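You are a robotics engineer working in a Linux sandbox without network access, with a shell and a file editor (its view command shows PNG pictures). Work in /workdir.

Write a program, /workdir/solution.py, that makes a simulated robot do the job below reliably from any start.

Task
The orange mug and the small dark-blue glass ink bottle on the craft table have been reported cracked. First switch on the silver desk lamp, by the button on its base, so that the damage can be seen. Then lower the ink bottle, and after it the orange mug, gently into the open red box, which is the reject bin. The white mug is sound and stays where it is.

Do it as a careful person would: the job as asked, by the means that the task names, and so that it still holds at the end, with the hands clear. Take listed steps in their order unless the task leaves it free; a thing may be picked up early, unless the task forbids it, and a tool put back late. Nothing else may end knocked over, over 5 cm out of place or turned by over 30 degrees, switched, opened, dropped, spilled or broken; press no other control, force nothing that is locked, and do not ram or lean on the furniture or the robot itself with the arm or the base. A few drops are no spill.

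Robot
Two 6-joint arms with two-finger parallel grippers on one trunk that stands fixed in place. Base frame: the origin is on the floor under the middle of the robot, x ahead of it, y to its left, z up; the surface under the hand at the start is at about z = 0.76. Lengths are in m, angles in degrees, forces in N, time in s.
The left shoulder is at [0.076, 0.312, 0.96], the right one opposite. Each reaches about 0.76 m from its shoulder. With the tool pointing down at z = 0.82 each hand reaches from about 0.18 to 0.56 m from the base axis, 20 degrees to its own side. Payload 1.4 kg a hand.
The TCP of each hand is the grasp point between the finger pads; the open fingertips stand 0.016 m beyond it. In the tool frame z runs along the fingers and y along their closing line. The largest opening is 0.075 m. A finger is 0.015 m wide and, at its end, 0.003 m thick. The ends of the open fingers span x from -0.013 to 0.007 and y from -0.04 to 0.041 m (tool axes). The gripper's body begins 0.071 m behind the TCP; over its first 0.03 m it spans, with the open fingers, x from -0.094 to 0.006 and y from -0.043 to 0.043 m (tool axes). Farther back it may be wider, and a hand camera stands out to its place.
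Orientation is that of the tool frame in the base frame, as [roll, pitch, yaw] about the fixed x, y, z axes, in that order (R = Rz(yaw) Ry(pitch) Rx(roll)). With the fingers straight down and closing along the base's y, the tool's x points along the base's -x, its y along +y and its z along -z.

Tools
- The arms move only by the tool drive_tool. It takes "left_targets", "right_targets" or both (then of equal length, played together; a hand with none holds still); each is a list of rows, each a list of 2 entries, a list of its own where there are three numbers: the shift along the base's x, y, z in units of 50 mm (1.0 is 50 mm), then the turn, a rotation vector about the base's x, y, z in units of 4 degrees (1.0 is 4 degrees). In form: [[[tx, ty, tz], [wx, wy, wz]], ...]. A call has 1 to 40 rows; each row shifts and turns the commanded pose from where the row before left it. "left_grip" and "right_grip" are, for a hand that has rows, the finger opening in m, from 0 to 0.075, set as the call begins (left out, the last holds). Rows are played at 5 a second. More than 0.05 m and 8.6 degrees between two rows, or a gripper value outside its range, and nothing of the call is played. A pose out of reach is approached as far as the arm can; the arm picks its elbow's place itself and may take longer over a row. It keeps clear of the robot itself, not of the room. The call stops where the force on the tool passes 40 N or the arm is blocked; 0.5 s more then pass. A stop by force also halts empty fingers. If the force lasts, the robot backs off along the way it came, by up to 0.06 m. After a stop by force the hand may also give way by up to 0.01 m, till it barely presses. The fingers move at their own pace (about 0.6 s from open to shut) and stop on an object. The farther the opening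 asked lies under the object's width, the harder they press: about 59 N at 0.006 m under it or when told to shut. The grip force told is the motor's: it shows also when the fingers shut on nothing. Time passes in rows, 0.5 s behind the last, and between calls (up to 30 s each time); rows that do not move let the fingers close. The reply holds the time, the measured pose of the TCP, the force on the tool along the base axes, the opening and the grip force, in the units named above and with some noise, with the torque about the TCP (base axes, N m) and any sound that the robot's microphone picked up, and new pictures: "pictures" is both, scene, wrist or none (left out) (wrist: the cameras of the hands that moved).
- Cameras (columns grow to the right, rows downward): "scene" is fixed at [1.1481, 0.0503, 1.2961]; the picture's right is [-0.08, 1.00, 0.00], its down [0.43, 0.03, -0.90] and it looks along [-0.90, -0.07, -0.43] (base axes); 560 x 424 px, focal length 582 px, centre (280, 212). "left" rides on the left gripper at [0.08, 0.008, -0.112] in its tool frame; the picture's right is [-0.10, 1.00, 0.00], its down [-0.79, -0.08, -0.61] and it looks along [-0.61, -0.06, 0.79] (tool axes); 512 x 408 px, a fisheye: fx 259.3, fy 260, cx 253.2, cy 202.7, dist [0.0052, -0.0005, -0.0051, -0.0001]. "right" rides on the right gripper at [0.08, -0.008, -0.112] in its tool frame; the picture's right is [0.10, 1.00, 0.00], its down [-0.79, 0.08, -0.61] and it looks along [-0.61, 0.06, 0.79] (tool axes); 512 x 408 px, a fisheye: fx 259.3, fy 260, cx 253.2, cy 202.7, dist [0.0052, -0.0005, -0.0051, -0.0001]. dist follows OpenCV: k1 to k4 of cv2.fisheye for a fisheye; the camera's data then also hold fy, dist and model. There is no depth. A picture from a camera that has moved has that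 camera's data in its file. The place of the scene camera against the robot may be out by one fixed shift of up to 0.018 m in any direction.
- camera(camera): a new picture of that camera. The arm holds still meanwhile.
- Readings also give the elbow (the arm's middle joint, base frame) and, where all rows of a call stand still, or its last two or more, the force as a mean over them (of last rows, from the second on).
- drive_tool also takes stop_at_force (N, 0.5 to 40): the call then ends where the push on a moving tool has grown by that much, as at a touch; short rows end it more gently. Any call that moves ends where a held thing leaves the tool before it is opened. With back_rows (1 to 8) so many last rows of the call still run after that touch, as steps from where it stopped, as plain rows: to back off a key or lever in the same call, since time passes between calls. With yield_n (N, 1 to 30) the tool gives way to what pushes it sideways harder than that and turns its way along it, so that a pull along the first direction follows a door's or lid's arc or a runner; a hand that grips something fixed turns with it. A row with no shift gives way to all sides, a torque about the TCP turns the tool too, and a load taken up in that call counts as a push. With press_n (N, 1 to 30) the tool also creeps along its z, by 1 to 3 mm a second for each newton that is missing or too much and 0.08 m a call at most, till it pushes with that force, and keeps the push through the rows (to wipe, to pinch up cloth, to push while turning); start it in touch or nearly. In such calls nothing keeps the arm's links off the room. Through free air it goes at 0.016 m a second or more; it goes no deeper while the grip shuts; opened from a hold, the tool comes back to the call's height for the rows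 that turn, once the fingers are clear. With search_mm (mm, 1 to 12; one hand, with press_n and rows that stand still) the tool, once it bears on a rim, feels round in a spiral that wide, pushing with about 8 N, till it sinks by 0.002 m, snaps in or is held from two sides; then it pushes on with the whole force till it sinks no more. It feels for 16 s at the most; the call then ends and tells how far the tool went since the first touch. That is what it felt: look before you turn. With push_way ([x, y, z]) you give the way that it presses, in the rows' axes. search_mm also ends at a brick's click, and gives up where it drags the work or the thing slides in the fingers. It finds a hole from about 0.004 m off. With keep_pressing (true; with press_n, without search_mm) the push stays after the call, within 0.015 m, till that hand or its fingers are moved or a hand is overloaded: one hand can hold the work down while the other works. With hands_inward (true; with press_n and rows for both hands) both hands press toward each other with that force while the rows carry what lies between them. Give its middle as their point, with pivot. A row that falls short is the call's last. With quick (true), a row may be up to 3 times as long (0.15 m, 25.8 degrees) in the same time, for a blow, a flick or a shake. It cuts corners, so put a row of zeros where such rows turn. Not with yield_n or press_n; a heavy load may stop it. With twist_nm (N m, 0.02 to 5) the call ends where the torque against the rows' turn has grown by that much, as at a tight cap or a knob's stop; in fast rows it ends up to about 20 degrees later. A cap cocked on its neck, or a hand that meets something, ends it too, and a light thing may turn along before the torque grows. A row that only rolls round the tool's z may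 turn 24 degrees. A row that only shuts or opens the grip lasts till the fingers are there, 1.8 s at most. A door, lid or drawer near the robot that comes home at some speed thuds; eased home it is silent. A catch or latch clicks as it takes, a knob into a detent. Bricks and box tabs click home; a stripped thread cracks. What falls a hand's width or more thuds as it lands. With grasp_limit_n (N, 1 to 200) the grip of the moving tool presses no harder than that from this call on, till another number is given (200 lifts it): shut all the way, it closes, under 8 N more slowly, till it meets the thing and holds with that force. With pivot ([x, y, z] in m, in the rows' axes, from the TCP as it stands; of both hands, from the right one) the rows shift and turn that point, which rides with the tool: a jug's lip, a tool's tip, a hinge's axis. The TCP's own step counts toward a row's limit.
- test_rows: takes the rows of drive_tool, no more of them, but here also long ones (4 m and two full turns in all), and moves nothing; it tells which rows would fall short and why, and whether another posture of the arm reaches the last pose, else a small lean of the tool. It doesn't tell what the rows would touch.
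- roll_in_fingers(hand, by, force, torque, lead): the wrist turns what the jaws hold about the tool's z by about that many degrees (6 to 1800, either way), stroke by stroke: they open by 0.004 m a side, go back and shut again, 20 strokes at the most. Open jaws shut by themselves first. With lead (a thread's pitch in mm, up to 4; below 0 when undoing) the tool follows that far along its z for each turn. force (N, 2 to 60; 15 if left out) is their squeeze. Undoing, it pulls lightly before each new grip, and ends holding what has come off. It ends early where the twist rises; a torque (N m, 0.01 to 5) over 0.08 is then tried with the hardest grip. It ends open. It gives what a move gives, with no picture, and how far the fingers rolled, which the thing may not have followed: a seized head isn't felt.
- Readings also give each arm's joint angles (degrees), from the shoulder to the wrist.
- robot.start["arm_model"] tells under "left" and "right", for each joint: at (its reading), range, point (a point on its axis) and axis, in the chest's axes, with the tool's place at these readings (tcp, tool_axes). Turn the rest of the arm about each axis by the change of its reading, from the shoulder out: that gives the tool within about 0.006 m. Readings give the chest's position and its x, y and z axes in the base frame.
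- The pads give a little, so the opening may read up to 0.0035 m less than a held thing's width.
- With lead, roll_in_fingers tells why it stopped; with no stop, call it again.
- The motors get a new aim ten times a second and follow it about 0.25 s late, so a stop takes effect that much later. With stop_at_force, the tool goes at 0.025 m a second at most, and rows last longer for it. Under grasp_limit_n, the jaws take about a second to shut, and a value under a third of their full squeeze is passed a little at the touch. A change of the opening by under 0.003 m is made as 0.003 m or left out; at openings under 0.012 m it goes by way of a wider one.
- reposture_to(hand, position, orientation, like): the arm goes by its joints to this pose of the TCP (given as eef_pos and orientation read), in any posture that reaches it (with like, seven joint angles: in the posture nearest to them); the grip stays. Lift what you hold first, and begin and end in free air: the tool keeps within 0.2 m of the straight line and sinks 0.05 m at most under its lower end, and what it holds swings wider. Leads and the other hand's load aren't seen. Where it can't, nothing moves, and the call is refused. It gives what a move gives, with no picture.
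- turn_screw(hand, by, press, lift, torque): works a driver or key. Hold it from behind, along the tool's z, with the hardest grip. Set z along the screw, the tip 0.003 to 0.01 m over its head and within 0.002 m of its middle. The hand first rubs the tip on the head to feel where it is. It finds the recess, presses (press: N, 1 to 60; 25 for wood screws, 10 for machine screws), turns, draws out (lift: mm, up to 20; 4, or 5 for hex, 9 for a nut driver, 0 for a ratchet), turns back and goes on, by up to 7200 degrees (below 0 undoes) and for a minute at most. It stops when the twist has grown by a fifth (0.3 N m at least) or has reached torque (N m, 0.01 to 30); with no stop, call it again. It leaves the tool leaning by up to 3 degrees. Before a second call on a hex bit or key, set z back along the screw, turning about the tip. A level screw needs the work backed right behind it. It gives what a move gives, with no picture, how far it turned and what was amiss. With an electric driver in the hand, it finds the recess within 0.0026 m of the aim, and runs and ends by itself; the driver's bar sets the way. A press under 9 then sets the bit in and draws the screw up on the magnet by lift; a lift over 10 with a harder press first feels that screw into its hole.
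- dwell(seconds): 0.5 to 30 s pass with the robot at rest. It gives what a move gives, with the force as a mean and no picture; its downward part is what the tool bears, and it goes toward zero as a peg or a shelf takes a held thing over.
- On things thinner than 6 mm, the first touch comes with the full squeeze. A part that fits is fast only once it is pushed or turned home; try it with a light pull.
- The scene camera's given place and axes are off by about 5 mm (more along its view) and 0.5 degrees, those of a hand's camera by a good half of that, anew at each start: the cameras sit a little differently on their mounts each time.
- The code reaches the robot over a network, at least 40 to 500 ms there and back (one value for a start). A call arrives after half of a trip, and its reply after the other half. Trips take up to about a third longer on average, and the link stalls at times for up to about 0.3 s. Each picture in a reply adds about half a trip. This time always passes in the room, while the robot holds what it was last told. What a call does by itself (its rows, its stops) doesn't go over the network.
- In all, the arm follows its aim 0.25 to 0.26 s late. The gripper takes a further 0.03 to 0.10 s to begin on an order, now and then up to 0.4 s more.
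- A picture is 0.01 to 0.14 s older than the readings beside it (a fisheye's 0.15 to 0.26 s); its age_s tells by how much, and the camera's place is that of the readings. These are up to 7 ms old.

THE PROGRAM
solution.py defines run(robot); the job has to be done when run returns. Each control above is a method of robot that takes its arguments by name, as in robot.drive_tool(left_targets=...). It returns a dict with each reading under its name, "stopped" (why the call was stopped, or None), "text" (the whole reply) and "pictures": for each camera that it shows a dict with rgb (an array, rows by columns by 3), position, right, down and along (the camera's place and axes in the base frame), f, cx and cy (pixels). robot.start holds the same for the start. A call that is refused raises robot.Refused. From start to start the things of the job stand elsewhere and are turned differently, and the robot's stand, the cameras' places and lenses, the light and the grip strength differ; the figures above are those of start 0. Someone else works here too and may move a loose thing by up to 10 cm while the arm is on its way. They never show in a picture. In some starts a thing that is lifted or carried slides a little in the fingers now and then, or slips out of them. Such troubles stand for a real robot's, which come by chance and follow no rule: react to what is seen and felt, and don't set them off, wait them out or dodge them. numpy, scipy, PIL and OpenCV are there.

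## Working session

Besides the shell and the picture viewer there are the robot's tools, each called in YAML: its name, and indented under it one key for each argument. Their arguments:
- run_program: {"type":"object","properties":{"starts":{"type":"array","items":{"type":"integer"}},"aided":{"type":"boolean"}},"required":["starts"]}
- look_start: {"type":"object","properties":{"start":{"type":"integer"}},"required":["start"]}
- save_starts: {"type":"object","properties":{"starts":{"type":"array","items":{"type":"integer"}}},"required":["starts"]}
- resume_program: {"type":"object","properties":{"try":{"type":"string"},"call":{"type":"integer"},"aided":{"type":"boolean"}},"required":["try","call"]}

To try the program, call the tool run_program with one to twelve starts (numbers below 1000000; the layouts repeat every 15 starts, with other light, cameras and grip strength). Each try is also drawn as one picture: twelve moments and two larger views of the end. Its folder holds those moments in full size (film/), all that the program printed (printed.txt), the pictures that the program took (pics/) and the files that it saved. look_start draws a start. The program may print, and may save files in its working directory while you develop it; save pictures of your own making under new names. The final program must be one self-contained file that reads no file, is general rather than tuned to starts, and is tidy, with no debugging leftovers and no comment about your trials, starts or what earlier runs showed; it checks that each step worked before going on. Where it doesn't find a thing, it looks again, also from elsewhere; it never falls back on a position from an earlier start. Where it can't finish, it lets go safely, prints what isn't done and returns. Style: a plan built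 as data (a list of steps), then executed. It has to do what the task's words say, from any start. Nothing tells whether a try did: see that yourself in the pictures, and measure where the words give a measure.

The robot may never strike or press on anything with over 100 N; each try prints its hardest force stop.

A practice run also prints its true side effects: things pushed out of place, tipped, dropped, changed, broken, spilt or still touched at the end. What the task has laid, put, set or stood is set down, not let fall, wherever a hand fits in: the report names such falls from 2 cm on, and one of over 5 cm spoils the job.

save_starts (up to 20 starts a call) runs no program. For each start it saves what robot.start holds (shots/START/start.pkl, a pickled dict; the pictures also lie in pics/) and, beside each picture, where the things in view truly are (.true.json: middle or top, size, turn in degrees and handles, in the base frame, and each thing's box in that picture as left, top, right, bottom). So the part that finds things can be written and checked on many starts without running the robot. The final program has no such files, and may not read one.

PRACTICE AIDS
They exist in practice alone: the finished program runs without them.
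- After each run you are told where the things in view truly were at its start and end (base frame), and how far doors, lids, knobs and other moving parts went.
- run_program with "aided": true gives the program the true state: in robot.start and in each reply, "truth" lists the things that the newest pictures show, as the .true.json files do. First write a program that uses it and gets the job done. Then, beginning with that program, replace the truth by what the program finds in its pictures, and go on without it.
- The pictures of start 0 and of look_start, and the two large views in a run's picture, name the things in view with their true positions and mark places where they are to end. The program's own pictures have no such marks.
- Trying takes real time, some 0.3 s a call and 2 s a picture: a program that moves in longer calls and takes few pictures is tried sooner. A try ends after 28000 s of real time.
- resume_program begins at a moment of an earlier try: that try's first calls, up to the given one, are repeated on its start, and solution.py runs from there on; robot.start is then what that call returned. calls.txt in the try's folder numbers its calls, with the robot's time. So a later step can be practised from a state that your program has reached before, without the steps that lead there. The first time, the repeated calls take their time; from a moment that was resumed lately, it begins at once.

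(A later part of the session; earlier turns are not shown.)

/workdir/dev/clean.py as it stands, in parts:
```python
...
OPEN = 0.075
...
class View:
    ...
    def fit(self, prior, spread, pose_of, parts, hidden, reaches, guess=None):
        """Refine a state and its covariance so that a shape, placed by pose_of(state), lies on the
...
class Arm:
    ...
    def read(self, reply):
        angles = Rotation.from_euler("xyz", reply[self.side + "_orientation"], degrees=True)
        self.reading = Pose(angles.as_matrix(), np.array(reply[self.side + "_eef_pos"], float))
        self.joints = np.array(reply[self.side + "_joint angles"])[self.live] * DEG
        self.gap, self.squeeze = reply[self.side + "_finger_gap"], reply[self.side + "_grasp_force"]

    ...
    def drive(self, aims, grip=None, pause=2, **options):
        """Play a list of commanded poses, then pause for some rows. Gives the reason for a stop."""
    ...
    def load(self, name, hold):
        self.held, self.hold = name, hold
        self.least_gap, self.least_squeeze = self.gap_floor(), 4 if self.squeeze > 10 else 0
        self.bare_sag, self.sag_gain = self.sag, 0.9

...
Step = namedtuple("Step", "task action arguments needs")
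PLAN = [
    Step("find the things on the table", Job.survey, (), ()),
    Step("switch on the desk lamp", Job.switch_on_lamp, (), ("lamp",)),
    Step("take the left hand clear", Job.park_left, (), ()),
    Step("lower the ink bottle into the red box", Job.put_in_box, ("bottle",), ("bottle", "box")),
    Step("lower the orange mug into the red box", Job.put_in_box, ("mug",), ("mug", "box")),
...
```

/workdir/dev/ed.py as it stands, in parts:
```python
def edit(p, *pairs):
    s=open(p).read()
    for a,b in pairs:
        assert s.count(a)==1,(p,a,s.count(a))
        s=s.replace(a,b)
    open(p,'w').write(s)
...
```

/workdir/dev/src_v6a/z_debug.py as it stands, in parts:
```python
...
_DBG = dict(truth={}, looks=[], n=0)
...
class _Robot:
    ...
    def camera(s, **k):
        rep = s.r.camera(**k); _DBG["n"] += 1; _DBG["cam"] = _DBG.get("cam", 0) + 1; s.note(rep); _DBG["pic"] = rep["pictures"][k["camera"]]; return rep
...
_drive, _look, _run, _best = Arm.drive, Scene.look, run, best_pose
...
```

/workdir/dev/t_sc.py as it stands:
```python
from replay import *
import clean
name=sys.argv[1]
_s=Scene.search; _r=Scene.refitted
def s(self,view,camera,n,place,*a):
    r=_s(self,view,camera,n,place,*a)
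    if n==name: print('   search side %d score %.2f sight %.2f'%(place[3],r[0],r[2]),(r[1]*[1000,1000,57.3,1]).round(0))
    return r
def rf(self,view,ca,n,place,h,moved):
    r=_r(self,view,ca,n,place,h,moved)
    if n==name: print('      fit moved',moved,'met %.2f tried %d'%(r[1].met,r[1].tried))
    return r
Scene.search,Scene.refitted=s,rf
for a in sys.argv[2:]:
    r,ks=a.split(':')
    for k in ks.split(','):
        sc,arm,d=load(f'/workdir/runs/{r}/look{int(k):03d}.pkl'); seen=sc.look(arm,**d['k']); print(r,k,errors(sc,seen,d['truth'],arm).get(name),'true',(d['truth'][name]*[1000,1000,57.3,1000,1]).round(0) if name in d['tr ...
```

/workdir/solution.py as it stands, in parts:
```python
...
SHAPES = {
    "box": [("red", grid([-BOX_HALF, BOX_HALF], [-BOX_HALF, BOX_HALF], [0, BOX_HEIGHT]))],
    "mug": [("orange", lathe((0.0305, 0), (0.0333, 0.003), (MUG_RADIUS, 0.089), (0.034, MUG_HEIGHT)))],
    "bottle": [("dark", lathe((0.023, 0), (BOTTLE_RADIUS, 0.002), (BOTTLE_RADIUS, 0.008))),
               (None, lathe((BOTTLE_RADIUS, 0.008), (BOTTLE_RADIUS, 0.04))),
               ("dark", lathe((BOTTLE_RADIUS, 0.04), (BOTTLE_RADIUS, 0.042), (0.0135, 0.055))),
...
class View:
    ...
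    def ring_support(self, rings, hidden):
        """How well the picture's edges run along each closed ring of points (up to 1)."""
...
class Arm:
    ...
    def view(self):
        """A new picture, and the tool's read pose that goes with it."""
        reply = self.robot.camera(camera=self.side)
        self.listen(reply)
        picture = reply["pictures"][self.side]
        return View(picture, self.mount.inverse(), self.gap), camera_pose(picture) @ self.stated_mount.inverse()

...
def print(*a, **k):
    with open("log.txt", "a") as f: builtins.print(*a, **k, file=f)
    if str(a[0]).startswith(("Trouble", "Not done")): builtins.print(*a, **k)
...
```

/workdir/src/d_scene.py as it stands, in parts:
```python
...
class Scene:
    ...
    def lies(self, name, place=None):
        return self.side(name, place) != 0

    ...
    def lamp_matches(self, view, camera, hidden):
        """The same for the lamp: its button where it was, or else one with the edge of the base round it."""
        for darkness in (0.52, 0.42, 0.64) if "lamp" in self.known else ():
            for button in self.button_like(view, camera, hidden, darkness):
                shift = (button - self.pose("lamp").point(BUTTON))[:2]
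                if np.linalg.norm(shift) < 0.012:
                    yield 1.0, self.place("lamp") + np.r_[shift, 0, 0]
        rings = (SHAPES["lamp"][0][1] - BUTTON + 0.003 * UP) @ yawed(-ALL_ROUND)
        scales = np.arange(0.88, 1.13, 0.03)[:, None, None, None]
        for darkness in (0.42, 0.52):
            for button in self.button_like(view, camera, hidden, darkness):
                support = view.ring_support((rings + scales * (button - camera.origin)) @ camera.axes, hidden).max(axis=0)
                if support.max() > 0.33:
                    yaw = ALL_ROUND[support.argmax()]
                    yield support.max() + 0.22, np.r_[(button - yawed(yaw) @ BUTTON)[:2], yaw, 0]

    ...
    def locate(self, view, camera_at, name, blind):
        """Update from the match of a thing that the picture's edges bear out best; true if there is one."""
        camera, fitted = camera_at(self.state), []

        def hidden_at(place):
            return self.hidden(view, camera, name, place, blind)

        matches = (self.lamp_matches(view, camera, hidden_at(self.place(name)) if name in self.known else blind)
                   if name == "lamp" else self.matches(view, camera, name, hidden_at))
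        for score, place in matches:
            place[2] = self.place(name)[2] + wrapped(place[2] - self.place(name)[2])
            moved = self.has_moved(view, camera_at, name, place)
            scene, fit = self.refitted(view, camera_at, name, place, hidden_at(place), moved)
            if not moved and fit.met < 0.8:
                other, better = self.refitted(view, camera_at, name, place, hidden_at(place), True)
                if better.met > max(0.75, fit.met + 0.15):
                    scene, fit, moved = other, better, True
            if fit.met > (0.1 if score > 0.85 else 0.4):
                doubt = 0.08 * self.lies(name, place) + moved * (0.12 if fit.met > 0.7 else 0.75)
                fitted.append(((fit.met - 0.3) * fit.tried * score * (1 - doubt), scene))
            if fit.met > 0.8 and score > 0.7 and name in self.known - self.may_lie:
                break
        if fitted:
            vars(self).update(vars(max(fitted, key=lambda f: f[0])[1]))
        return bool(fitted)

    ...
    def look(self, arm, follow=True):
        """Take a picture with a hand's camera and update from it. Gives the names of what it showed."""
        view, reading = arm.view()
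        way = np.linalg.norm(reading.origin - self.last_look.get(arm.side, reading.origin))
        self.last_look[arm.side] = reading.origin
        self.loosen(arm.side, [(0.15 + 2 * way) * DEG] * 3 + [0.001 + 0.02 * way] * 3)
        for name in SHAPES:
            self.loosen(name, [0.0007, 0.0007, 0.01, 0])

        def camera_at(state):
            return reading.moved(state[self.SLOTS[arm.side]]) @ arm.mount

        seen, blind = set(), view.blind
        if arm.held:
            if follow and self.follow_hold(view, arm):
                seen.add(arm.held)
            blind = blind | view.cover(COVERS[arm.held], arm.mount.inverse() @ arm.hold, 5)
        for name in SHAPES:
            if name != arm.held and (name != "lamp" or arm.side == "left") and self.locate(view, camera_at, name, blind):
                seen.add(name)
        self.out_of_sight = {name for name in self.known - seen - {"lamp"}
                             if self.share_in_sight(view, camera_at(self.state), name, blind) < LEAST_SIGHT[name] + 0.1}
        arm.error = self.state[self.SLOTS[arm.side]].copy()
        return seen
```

```bash
cd /workdir; cat src/x_exp.py; tail -12 runs/032_start335/../033*/log.txt | cut -c1-150 | head -20; ls dev; cd dev; export OMP_NUM_THREADS=1; python3 t_sc.py bottle 022_start321:69 034_start356:70 034_start357:115 | cut -c1-150
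```

```text
# ---- experiment: how the bottle lands when my own grip is loosened (development only)
def _true():
    _DBG["robot"].camera(camera="scene"); t = _DBG["truth"]["blue ink bottle"]; l = _DBG["truth"]["lid"]
    c = np.array(t["centre"]); return c, np.array(l["centre"]) - c, t["tilt"]
def run(robot):
    _DBG["robot"] = _Robot(robot); job = Job(_DBG["robot"]); arm = job.right
    r = np.random.default_rng(int(abs(np.sum(robot.start["right_force"]) * 7 + np.sum(robot.start["left_force"]) + np.sum(robot.start["left_eef_pos"])) * 1e4))
    arm.calibrate_mount(); job.seek(["bottle", "mug", "box"])
    job.scene.restart("lamp", np.r_[job.scene.place("bottle")[:2] + [0.08, 0.137], 147.4 * DEG, 0], 0.01)
    home = _true()[0]
    for k in range(5):
        tilt, toward = VARIANTS[r.integers(len(VARIANTS))]
        try:
            job.take("bottle"); job.lift(0.025)
            goal = arm.pose.moved(np.r_[np.cross(UP, yawed(toward * DEG)[:, 0]) * tilt * DEG, 0, 0, 0]); drop = r.uniform(0.06, 0.09)
            arm.move(goal.shifted((drop - job.foot_height()) * UP))
            c0, ax, t0 = _true()
            arm.unload(); arm.drive([], grip=arm.gap + 0.004, pause=8)
            arm.move(arm.pose.shifted(0.03 * UP)); job.look_from(arm, job.lookouts(arm)[0])
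            c, _, t1 = _true()
            builtins.print(f"V{tilt} h{drop * 100:.0f} true {t0}@{bearing(ax) / DEG:.0f} -> {((c - c0)[:2] * 1000).round(0)} z{c[2]:.2f} tilt {t1}")
            if t1 > 20 or np.linalg.norm(c - home) > 0.04: return
            job.scene.restart("bottle", np.r_[c[:2], 0, 0])
        except Trouble as e:
            builtins.print("trouble", e); return
b0.pkl
b1.pkl
b2.pkl
base.pkl
brief.py
calib.py
camerr.py
clean.py
clean_before.py
col.py
common.py
dims.py
e_plan.bak
ed.py
exp.sh
exp_joint.py
exp_k.py
exp_press.py
exp_slip.py
exp_sync.py
fake.py
fric.py
g.png
glow.pkl
glowdata.py
grip_view.py
kin.py
lamp_view.py
m_left_0.png
m_left_1.png
m_left_2.png
m_right_0.png
m_right_1.png
m_right_2.png
m_scene_0.png
m_scene_1.png
m_scene_2.png
mont.py
pj.py
replay.py
seq.py
sheet.py
show.sh
src_v1
src_v2
src_v3
src_v4
src_v5a
src_v5b
src_v5c
src_v6a
stand.py
t1.py
t_all.py
t_bot.py
t_dbg.py
t_ends.py
t_ends2.py
t_ends3.py
t_ends4.py
t_first.py
t_g2.py
t_g3.py
t_glow.py
t_hold.py
t_lamp.py
t_lamp2.py
t_met.py
t_moved.py
t_plan.py
t_plan2.py
t_plan3.py
t_plan4.py
t_plan5.py
t_press.py
t_rad.py
t_room.py
t_sc.py
t_wrist.py
t_zoom.py
tab.py
tips.py
v2.pkl
v2l.pkl
v3.pkl
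v3l.pkl
v4.pkl
v4l.pkl
v5.pkl
v7.pkl
v8.pkl
v8l.pkl
   search side 0 score 0.87 sight 0.99 [ 598. -222.  -20.    0.]
      fit moved False met 0.75 tried 36
      fit moved True met 0.76 tried 34
   search side 0 score 0.87 sight 0.98 [ 597. -222.  -20.    0.]
      fit moved False met 0.72 tried 36
      fit moved True met 0.71 tried 35
   search side 3 score 0.85 sight 0.97 [ 605. -221.   -5.    3.]
      fit moved True met 0.48 tried 31
   search side 0 score 0.87 sight 0.99 [ 598. -221.  -20.    0.]
      fit moved False met 0.76 tried 34
      fit moved True met 0.76 tried 34
   search side 3 score 0.84 sight 0.96 [ 602. -222.   -5.    3.]
      fit moved True met 0.50 tried 32
   search side 0 score 0.87 sight 0.99 [ 598. -220.  -20.    0.]
      fit moved False met 0.74 tried 38
      fit moved True met 0.77 tried 35
   search side 3 score 0.84 sight 0.84 [ 585. -217.   25.    3.]
      fit moved True met 0.52 tried 25
022_start321 69 (81, 2, 0) true [ 516. -222. -102.  764.    0.]
   search side 3 score 0.58 sight 0.84 [434. -47. -88.   3.]
      fit moved True met 0.15 tried 97
      fit moved False met 0.49 tried 89
      fit moved True met 0.53 tried 88
   search side 3 score 0.59 sight 0.75 [417.   6. 122.   3.]
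   search side 3 score 0.46 sight 0.63 [ 418. -128. -133.    3.]
   search side 3 score 0.54 sight 0.74 [ 430.  -51. -103.    3.]
034_start356 70 (-2, 12, 0, 'LIES', 47) true [416. -36. -46. 751.  90.]
   search side 3 score 0.87 sight 0.90 [478.  69.  20.   3.]
      fit moved True met 0.73 tried 30
      fit moved False met 0.86 tried 29
034_start357 115 (-14, -10, 0, 'LIES', 25) true [472.  79. -63. 751.  91.]tail: cannot open 'runs/032_start335/../033*/log.txt' for reading: No such file or directory
```

```bash
cd /workdir; ls runs | tail -32 | tr '\n' ' '; grep -il "resum" dev/*.py dev/*.sh src/*.py dev/src_*/*; head -5 runs/032_start335/log.txt | cut -c1-170; ls runs/032_start335 | head; cat dev/exp.sh
```

```text
032_start335 032_start336 032_start337 032_start339 032_start340 032_start341 032_start342 033_start302 034_start345 034_start346 034_start347 034_start348 034_start349 034_start350 034_start351 034_start352 034_start354 034_start355 034_start356 034_start357 035_start360 035_start361 035_start362 035_start364 035_start366 035_start371 036_start375 036_start378 036_start380 036_start382 036_start384 036_start388 #2 t=2.2 r move<travel<look_from at [ 0.23  -0.19   1.049] off [ 0.2  0.3 -0.8] 0.5deg gap 0.075 sq 0.1 F [1.7, 0.5, 3.4] q3 101 sag [0. 0. 0.]  
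#3   LOOK r err [-1.9  1.   0.3] [0. 0. 1.] bottle(-12,21,0) box(-1,16,5) mug(-12,32,60) 0.3s
      plan [ 0.309 -0.025  0.793] heading 96 lean 14 room 20 0.0s
      plan [ 0.308 -0.025  0.793] heading 86 lean 10 room 20 0.0s
      plan [ 0.309 -0.025  0.793] heading 96 lean 14 room 20 0.0s
calls.txt
film
film.png
log.txt
look003.pkl
look006.pkl
look009.pkl
look012.pkl
look015.pkl
pics
#!/bin/bash
cd /workdir; cat src/[a-f]_*.py src/z_debug.py > solution.py; echo "VARIANTS = $1" >> solution.py; cat src/x_exp.py >> solution.py
```

```bash
cd /workdir; python3 - <<'E'
import pickle,glob,numpy as np
s=pickle.load(open(sorted(glob.glob('shots/*/start.pkl'))[0],'rb'))
def plain(x): return {k:plain(v) for k,v in x.items()} if isinstance(x,dict) else np.asarray(x).tolist()
open('src/w_resume.py','w').write('''

# ---- resume hook (development only)
_MODEL = %r
def run(robot):
    r = _DBG["robot"] = _Robot(robot); s = dict(robot.start); s.setdefault("arm_model", _MODEL)
    s["pictures"] = {side: r.camera(camera=side)["pictures"][side] for side in ("left", "right")}; r.start = s
    def survey(job):
        job.scene.may_lie |= set(LIE); job.right.drive([], grip=OPEN); job.survey()
    PLAN[0] = Step("survey", survey, (), ()); del PLAN[1]
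    if "bottle" not in LIE: PLAN[2] = Step("note", lambda job: job.lowered.add("bottle"), (), ())
    _run(r)
''' % plain(s['arm_model']))
E
cat > dev/resume.sh <<'E'
#!/bin/bash
cd /workdir; cat src/[a-f]_*.py > dev/clean.py; cat dev/clean.py src/z_debug.py > solution.py; echo "LIE = '$1'.split()" >> solution.py; cat src/w_resume.py >> solution.py
E
chmod +x dev/resume.sh; dev/resume.sh bottle; python3 -c "import ast;ast.parse(open('solution.py').read())"
```

```text
(no output)
```

resume_program:
  try: "036_start388"
  call: 37
  aided: true

```text
start 388: the program ran to its end; ended at 342 s after 132 calls; force stops 0; side effects: none; picture: runs/037_start388/film.png
truly, at the start (base frame, m): desk lamp switch middle [0.403, 0.178, 0.782], slid to -0.0 (shut 0.0, open 0.002); blue ink bottle middle [0.37, 0.01, 0.794], turned -90.0 degrees; open gift box middle [0.411, -0.164, 0.8], turned -109.0 degrees; gift mug middle [0.484, 0.004, 0.805], turned 8.0 degrees; lid middle [0.37, 0.01, 0.823], turned -90.0 degrees; desk lamp middle [0.45, 0.25, 0.988], turned 179.0 degrees; transfer mug middle [0.449, -0.39, 0.805], turned 0.0 degrees; marker pen middle [0.59, -0.09, 0.769], turned -82.0 degrees; glue stick middle [0.61, 0.03, 0.808], turned -90.0 degrees; roll of washi tape middle [0.6, -0.23, 0.767], turned -90.0 degrees
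truly, at the end (base frame, m): desk lamp switch middle [0.403, 0.177, 0.782], slid to -0.0 (shut 0.0, open 0.002); blue ink bottle middle [0.473, -0.128, 0.789], turned -93.0 degrees; open gift box middle [0.441, -0.163, 0.8], turned -110.0 degrees; gift mug middle [0.464, -0.192, 0.809], turned 36.0 degrees; desk lamp middle [0.45, 0.249, 0.988], turned -180.0 degrees; transfer mug middle [0.449, -0.39, 0.805], turned 0.0 degrees; lid middle [0.503, -0.128, 0.789], turned -93.0 degrees; invitation box middle [0.65, 0.37, 0.766], turned -91.0 degrees
truly, parts that move: desk lamp switch slides from 0 (shut) to 2 (open) mm: -0 at the start, -0 to 0.7 on the way, -0 at the end
Trouble (lower the ink bottle into the red box): something is in the way of the right hand
Trouble (lower the ink bottle into the red box): the bottle is not where it was
Trouble (lower the ink bottle into the red box): something is in the way of the right hand
Trouble (lower the ink bottle into the red box): the fingers did not close on the bottle
```

```bash
cd /workdir; grep -n "Trouble\|TRULY\|LIES\|Done\|TRUE" runs/037_start388/log.txt | cut -c1-200 | head -60
```

```text
5:#9   LOOK r err [-2.5  0.3  1.3] [ 1. -1. -2.] bottle(6,5,-0)TILT91.0LIES[415. -35. -42.] box(2,8,2) mug(2,12,4) 0.3s
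7:#11   LOOK l err [ 0.4  0.6 -0.1] [-1.  5. -5.] bottle(6,-3,-0)TILT91.0LIES[415. -43. -42.] box(3,1,1) lamp(-1,6,2) mug(2,3,0) 0.3s
8:Done: survey
10:Done: take the left hand clear
27:Trouble (lower the ink bottle into the red box): something is in the way of the right hand
30:#21   LOOK r err [-3.3  0.9  1.4] [-5. -9.  1.] box(-6,-5,1) TRULYMOVED box [9. 6.] 0deg TRULYMOVED bottle [2. 3.] 8deg 0.2s
32:#23   LOOK r err [-2.2  0.8  0.7] [ -2. -12.   0.] bottle(4,-5,0)TILT91.0LIES[415. -42. -41.] box(-4,-3,1) mug(1,2,0) 0.4s
39:#25   LOOK r err [-2.8  1.   0.3] [-2. -7. -3.] bottle(1,-3,-0)TILT91.0LIES[412. -40. -39.] box(-2,-3,0) mug(2,-0,-0) 0.7s
46:#27   LOOK r err [-3.   1.2 -0.2] [-1. -7. -4.] bottle(1,-3,-0)TILT91.0LIES[412. -40. -37.] box(-2,-2,-0) mug(2,-0,-0) 0.6s
50:Trouble (lower the ink bottle into the red box): the bottle is not where it was
55:#34   LOOK r err [-3.1  0.5  0.4] [-0. -6. -2.] bottle(4,-4,0)TILT91.0LIES[415. -41. -36.] box(-1,-0,1) mug(1,2,0) 0.5s
72:Trouble (lower the ink bottle into the red box): something is in the way of the right hand
75:#42   LOOK r err [-2.5  1.2 -0.2] [-8. -9.  1.] bottle(-4,-9,0)TILT91.0LIES[412. -39. -35.] box(-10,-7,-1) TRULYMOVED box [11.  6.] 1deg TRULYMOVED bottle [5. 7.] 10deg 0.3s
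82:#44   LOOK r err [-3.   0.9 -0.3] [-1. -8.  1.] bottle(-15,5,-0)TILT91.0LIES[ 401.  -25. -200.] box(-7,-3,-1) mug(-0,-0,-0) 0.7s
89:#46   LOOK r err [-3.1  0.7 -0.4] [ 2. -7.  1.] bottle(-15,6,-0)TILT91.0LIES[ 401.  -24. -201.] box(-6,-2,-1) mug(-2,-1,0) 0.6s
92:#48   LOOK r err [-3.4  0.7 -0.4] [ 2. -6. -1.] bottle(-15,6,0)TILT91.0LIES[ 401.  -24. -201.] box(-5,-2,-1) mug(-2,-1,-0) 0.8s
97:#52   LOOK r err [-2.8  0.5 -0.6] [ 3. -7.  1.] bottle(-17,8,-0)TILT91.0LIES[ 399.  -22. -201.] box(-4,-2,-1) 1.0s
99:      TRUE before release box [ 431. -153.  760.] tilt 0.0 mug [467.   2. 760.] tilt 0.0 bottle [418. -30. 751.] tilt 91.0
101:      TRUE after box [ 431. -154.  760.] tilt 0.0 mug [467.   2. 760.] tilt 0.0 bottle [418. -30. 751.] tilt 91.0
102:Trouble (lower the ink bottle into the red box): the fingers did not close on the bottle
105:#59   LOOK r err [-2.4  0.8 -0.6] [-4. -2.  1.] bottle(1,-0,0)TILT91.0LIES[419. -30. -31.] box(-3,-1,-2) 0.2s
112:#61   LOOK r err [-3.4  0.5  0.2] [ 1. -8. -2.] bottle(-2,-1,0)TILT91.0LIES[416. -31. -30.] box(-3,-1,-1) mug(-4,0,-1) 0.6s
119:#63   LOOK r err [-3.5  0.4  0.3] [ 1. -8. -2.] bottle(-2,-1,-0)TILT91.0LIES[416. -31. -30.] box(-3,-2,-0) mug(-3,0,-1) 0.6s
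124:#67   LOOK r err [-3.6  0.5 -0.4] [-1. -5. -2.] bottle(-4,-1,-0)TILT91.0LIES[414. -31. -31.] box(-8,-2,1) mug(-3,0,-1) TRULYMOVED box [ 6. -1.] -3deg 0.6s
129:#71   LOOK r err [-3.6  0.4 -0.4] [ 0. -6. -3.] bottle(-4,-0,0)TILT91.0LIES[414. -30. -31.] TRULYMOVED box [ 4. -3.] -2deg 0.3s
135:#77   LOOK r err [-3.4  0.6 -1.1] [-3. -3. -3.] HELD bottle [-37.  21.  36.] tilt 91/92.0 in tool [-0. -0. -5.] box(-9,3,-1) mug(-5,3,-1) TRULYMOVED box [-1. -4.] 2deg 0.2s
150:      TRUE before release box [ 440. -162.  760.] tilt 0.0 mug [467.   2. 760.] tilt 0.0 bottle [ 474. -133.  756.] tilt 93.0
152:      TRUE after box [ 441. -163.  760.] tilt 0.0 mug [467.   2. 760.] tilt 0.0 bottle [ 473. -128.  755.] tilt 91.0
155:#94   LOOK r err [-2.3  1.7 -0.4] [-7. -2.  1.] bottle(-6,1,0)TILT91.0LIES[ 467. -127.   -0.] box(-9,2,-1) mug(-6,3,3) TRULYMOVED bottle [0. 6.] 55deg 0.3s
156:Done: lower the ink bottle into the red box
160:#96   LOOK r err [-3.   1.3 -0. ] [-4. -5. -3.] bottle(-5,1,-0)TILT91.0LIES[ 468. -127.    1.] box(-8,2,-1) mug(-7,3,-1) 0.4s
197:      TRUE before release box [ 441. -163.  760.] tilt 0.0 mug [ 448. -203.  764.] tilt 1.0 bottle [ 473. -128.  755.] tilt 91.0
199:      TRUE after box [ 441. -163.  760.] tilt 0.0 mug [ 448. -203.  764.] tilt 0.0 bottle [ 473. -128.  755.] tilt 91.0
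202:#131   LOOK r err [-2.1  1.4  0.5] [-7. -4.  0.] bottle(-5,2,0)TILT91.0LIES[ 468. -126.    1.] box(-7,1,-0) mug(-5,3,0) 0.4s
203:Done: lower the orange mug into the red box
205:Done: take the right hand clear
```

View /workdir/runs/037_start388/film.png

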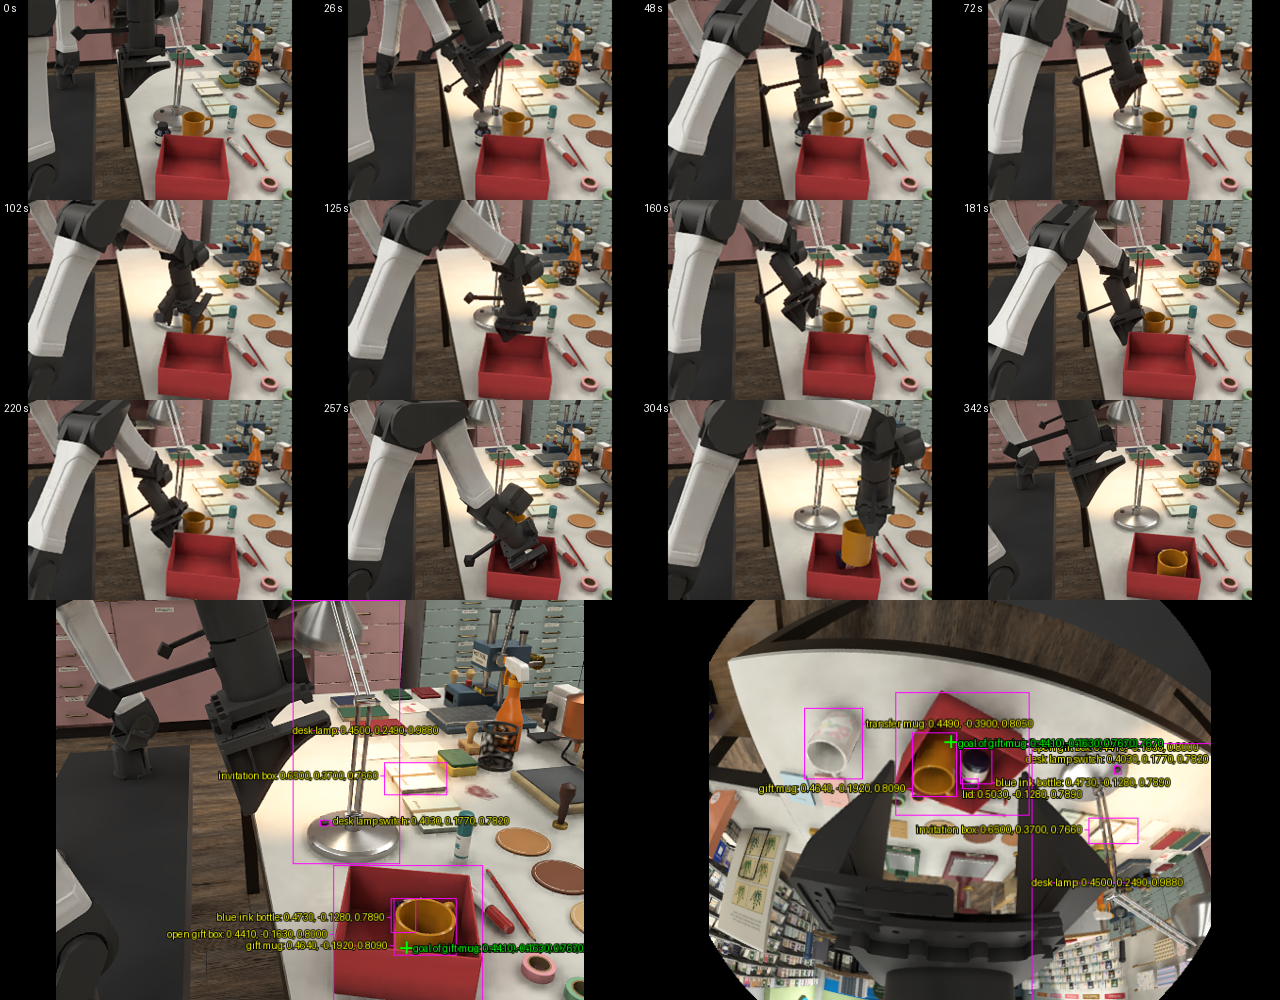

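```bash
cd /workdir/dev; export OMP_NUM_THREADS=1; python3 t_sc.py bottle 037_start388:44,46,48,52 | cut -c1-150;  python3 replay.py 037_start388:27,44,46,48 | cut -c1-200; sed -n 11,27p ../runs/037_start388/log.txt | cut -c1-150;  sed -n 46,50p ../runs/037_start388/log.txt | cut -c1-150
```

```text
   search side 3 score 0.75 sight 1.00 [ 399.  -26. -200.    3.]
      fit moved True met 0.52 tried 108
      fit moved False met 0.38 tried 92
      fit moved True met 0.65 tried 92
   search side 0 score 0.68 sight 1.00 [367. -14. -35.   0.]
      fit moved True met 0.32 tried 129
   search side 3 score 0.75 sight 1.00 [ 400.  -25. -200.    3.]
      fit moved True met 0.51 tried 106
037_start388 44 (-15, 5, 0, 'LIES', -200) true [ 416.  -30. -119.  751.   91.]
   search side 3 score 0.75 sight 0.99 [ 401.  -23. -200.    3.]
      fit moved False met 0.52 tried 91
      fit moved True met 0.53 tried 91
      fit moved False met 0.52 tried 91
      fit moved True met 0.53 tried 91
   search side 3 score 0.74 sight 0.99 [ 401.  -23. -200.    3.]
      fit moved False met 0.52 tried 91
      fit moved True met 0.53 tried 92
037_start388 46 (-15, 6, 0, 'LIES', -201) true [ 416.  -30. -119.  751.   91.]
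   search side 3 score 0.81 sight 0.98 [ 399.  -26. -216.    3.]
      fit moved True met 0.56 tried 98
      fit moved False met 0.49 tried 111
      fit moved True met 0.49 tried 111
   search side 3 score 0.81 sight 1.00 [ 417.  -28. -381.    3.]
      fit moved True met 0.63 tried 89
   search side 3 score 0.81 sight 1.00 [ 418.  -28. -381.    3.]
      fit moved True met 0.63 tried 89
037_start388 48 (-15, 6, 0, 'LIES', -201) true [ 416.  -30. -119.  751.   91.]
   search side 3 score 0.90 sight 0.85 [415. -36. -36.   3.]
      fit moved True met 0.61 tried 71
      fit moved False met 0.43 tried 77
      fit moved True met 0.40 tried 84
   search side 3 score 0.87 sight 0.90 [405. -33. -36.   3.]
      fit moved True met 0.41 tried 75
   search side 3 score 0.89 sight 0.88 [409. -35. -36.   3.]
      fit moved True met 0.65 tried 68
   search side 3 score 0.90 sight 0.87 [411. -35. -36.   3.]
      fit moved True met 0.67 tried 69
037_start388 52 (-17, 8, 0, 'LIES', -201) true [ 416.  -30. -119.  751.   91.]
037_start388 27 {'bottle': (1, -3, 0, 'LIES', -37), 'box': (-2, -2, 0), 'mug': (2, 0, 0)}
037_start388 44 {'bottle': (-15, 5, 0, 'LIES', -200), 'box': (-7, -3, -1), 'mug': (0, 0, 0)}
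037_start388 46 {'bottle': (-15, 6, 0, 'LIES', -201), 'box': (-6, -2, -1), 'mug': (-2, -1, 0)}
037_start388 48 {'bottle': (-15, 6, 0, 'LIES', -201), 'box': (-5, -2, -1), 'mug': (-2, -1, 0)}
      plan [ 0.401 -0.03   0.782] heading -42 lean 38 room -9 0.0s
      plan [ 0.39  -0.02   0.784] heading -42 lean 38 room -7 0.0s
      plan [ 0.41  -0.048  0.791] heading 48 lean 22 room -0 0.0s
      plan [ 0.433 -0.061  0.792] heading -42 lean 18 room -2 0.1s
      plan [ 0.41  -0.048  0.791] heading 48 lean 22 room -0 0.0s
#14 t=95.0 r move<travel<look_from at [ 0.378 -0.071  0.888] off [-0.4  0.2 -2.4] 0.4deg gap 0.0749 sq 0.0 F [-1.1, 0.1, 0.7] q3 106 sag [ 0.2 -0.1  0
#15   LOOK r err [-3.1  0.8  1. ] [ 4. -5. -4.] box(2,0,1) mug(2,2,4) 0.5s
      plan [ 0.4   -0.03   0.782] heading -43 lean 38 room -9 0.0s
      plan [ 0.389 -0.02   0.784] heading -43 lean 38 room -7 0.0s
      plan [ 0.41  -0.048  0.791] heading 47 lean 22 room -0 0.0s
      plan [ 0.431 -0.06   0.791] heading -43 lean 28 room -1 0.1s
      plan [ 0.41  -0.048  0.791] heading 47 lean 22 room -0 0.0s
#16 t=98.2 r move<travel<home_in at [ 0.377 -0.071  0.884] off [-0.9  0.5 -1.7] 0.7deg gap 0.0749 sq 0.1 F [3.7, 2.1, -1.4] q3 107 sag [ 0.1 -0.1  0. 
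#17   LOOK r err [-3.2  0.8  0.9] [ 4. -6. -5.] box(2,0,1) mug(2,2,4) 0.6s
      plan [ 0.41  -0.048  0.791] heading 47 lean 18 room -1 0.0s
#18 t=102.2 r move<feel_to<settle at [ 0.412 -0.045  0.856] off [ 1.5  3.  14.2] 1.0deg gap 0.0749 sq 0.0 F [-5.4, -3.2, 4.3] q3 94 sag [ 0.  -0.1 -0.
Trouble (lower the ink bottle into the red box): something is in the way of the right hand
#27   LOOK r err [-3.   1.2 -0.2] [-1. -7. -4.] bottle(1,-3,-0)TILT91.0LIES[412. -40. -37.] box(-2,-2,-0) mug(2,-0,-0) 0.6s
      plan [ 0.431 -0.056  0.793] heading -37 lean 16 room -2 0.1s
#28 t=125.2 r move<feel_to<settle at [ 0.423 -0.062  0.843] off [-1.7  2.5  1.4] 0.5deg gap 0.0472 sq 0.0 F [-4.2, -2.1, 0.6] q3 99 sag [ 0.1  0.1 -0.
#29   LOOK r err [-3.   1.2  0.1] [ 1. -8. -4.] box(-1,-2,0) mug(2,1,0) 0.9s
Trouble (lower the ink bottle into the red box): the bottle is not where it was
```

View /workdir/dev/g.png

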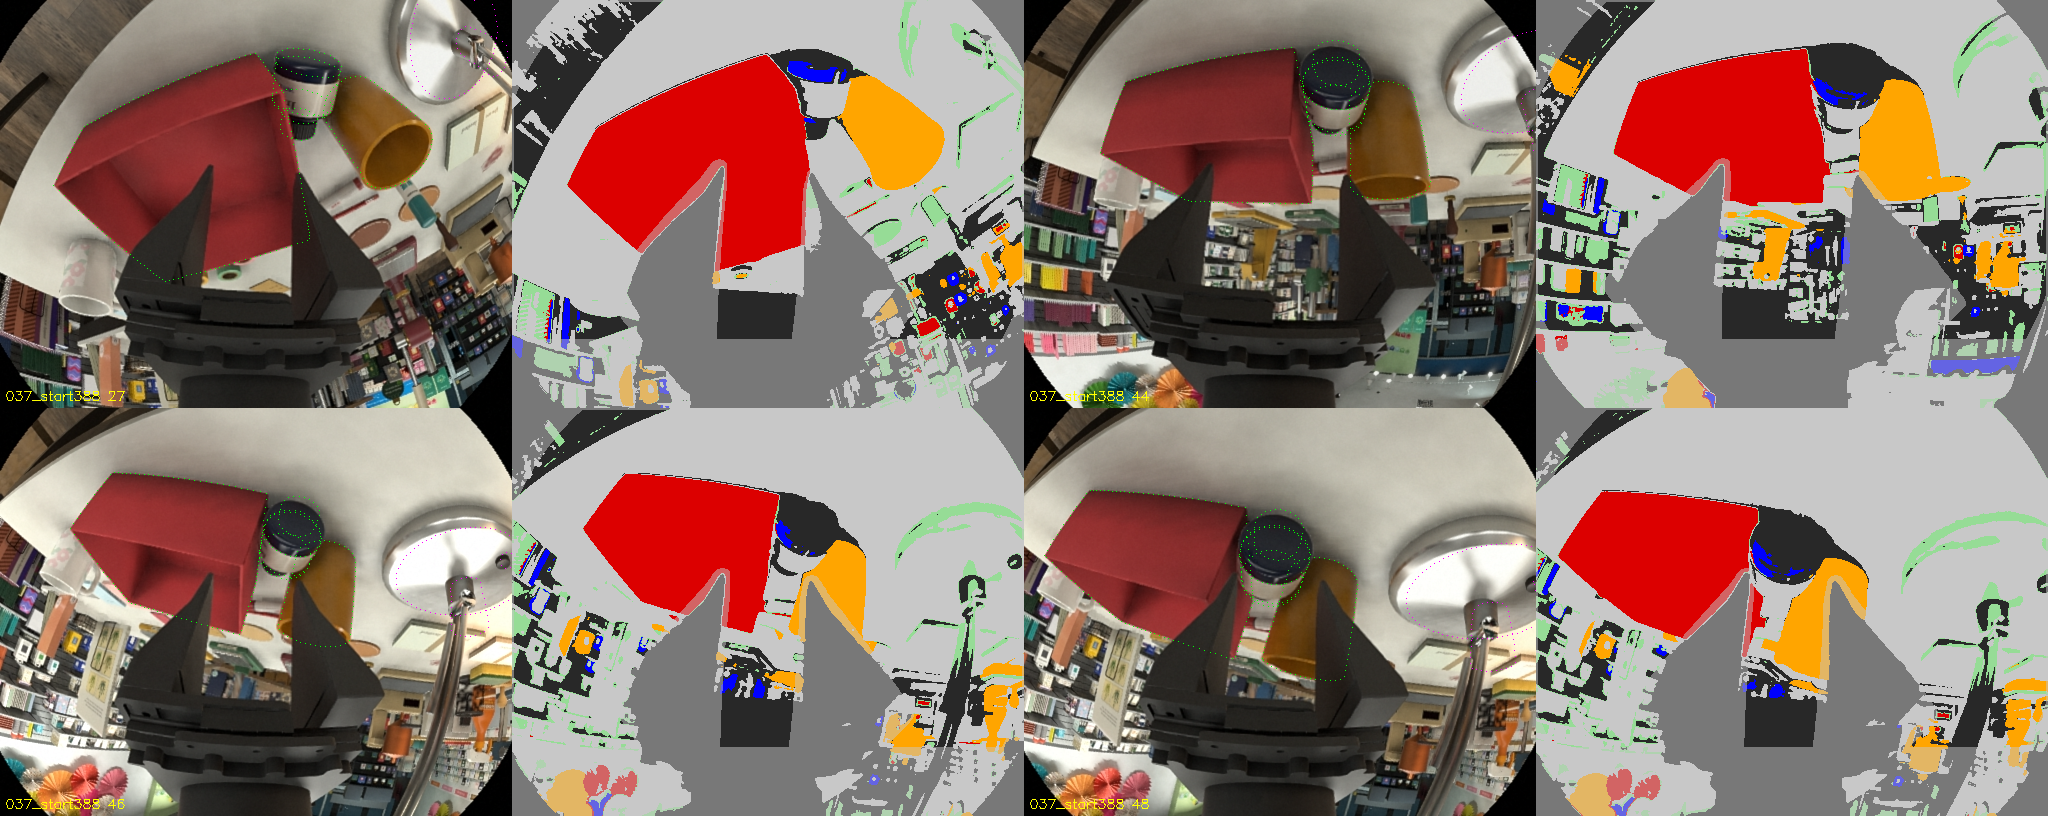

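```bash
cd /workdir && python3 - <<'E'
import sys; sys.path.insert(0,'dev')
from ed import *
edit('src/d_scene.py',
('''                if better.met > max(0.75, fit.met + 0.15):''','''                if better.met > max(0.6 if self.lies(name, place) else 0.75, fit.met + 0.15):'''))
E
./build.sh final; cd dev; export OMP_NUM_THREADS=1; python3 t_sc.py bottle 037_start388:44 | tail -1 | cut -c1-150; timeout 540 python3 t_bot.py b3 b2 '013_*' '02[1-6]_*' '03[14]_*' 2>&1 | cut -c1-1000
```

```text
1490 solution.py
037_start388 44 (-4, -2, 0, 'LIES', -27) true [ 416.  -30. -119.  751.   91.]
inbox 0 lies 0 {'ok': 363, 'posture': 1, 'far': 6, 'miss': 8, 'oos': 1}
inbox 0 lies 1 {'miss': 27, 'ok': 121, 'oos': 31, 'far': 4}
inbox 1 lies 0 {'ok': 286, 'oos': 319, 'far': 4, 'posture': 1}
inbox 1 lies 1 {'ok': 243, 'oos': 163, 'far': 1, 'miss': 3, 'posture': 3}
worse
others lost
others gained 0 more oos 0
```

```bash
cd /workdir; awk 'length > 120 {print FILENAME": "FNR": "length}' src/[a-f]_*.py; python3 -m pyflakes solution.py 2>&1 | head; python3 - <<'E'
import ast,re,collections
s=open('/workdir/solution.py').read(); t=ast.parse(s)
names=set()
for n in ast.walk(t):
    if isinstance(n,(ast.FunctionDef,ast.ClassDef)): names.add(n.name)
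    if isinstance(n,ast.Name) and isinstance(n.ctx,ast.Store): names.add(n.id)
    if isinstance(n,ast.Attribute) and isinstance(n.ctx,ast.Store): names.add(n.attr)
    if isinstance(n,ast.arg): names.add(n.arg)
print([n for n in names if len(re.findall(r'\b'+n+r'\b',s))<2])
print(re.findall(r'open\(|pickle|truth|import .*',s))
E
```

```text
src/d_scene.py: 210: 122
src/d_scene.py: 309: 121
python3.13: No module named pyflakes
['__matmul__']
['import namedtuple', 'import deepcopy', 'import cv2', 'import numpy as np', 'import gaussian_filter1d, map_coordinates', 'import Rotation']
```

```bash
cd /workdir && python3 - <<'E'
import sys; sys.path.insert(0,'dev')
from ed import *
edit('src/d_scene.py',
('''                support = view.ring_support((rings + scales * (button - camera.origin)) @ camera.axes, hidden).max(axis=0)
''','''                placed = (rings + scales * (button - camera.origin)) @ camera.axes
                support = view.ring_support(placed, hidden).max(axis=0)
'''),
('''        for name in SHAPES:
            if name != arm.held and (name != "lamp" or arm.side == "left") and self.locate(view, camera_at, name, blind):
                seen.add(name)
''','''        for name in SHAPES:
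            sought = name != arm.held and (name != "lamp" or arm.side == "left")
            if sought and self.locate(view, camera_at, name, blind):
                seen.add(name)
'''))
E
./build.sh final; awk 'length > 120' solution.py | wc -l; cp -r src dev/src_v6b; cp solution.py dev/final_v6b.py; grep -c "_DBG\|SABOTAGE" solution.py
```

```text
1492 solution.py
0
0
```

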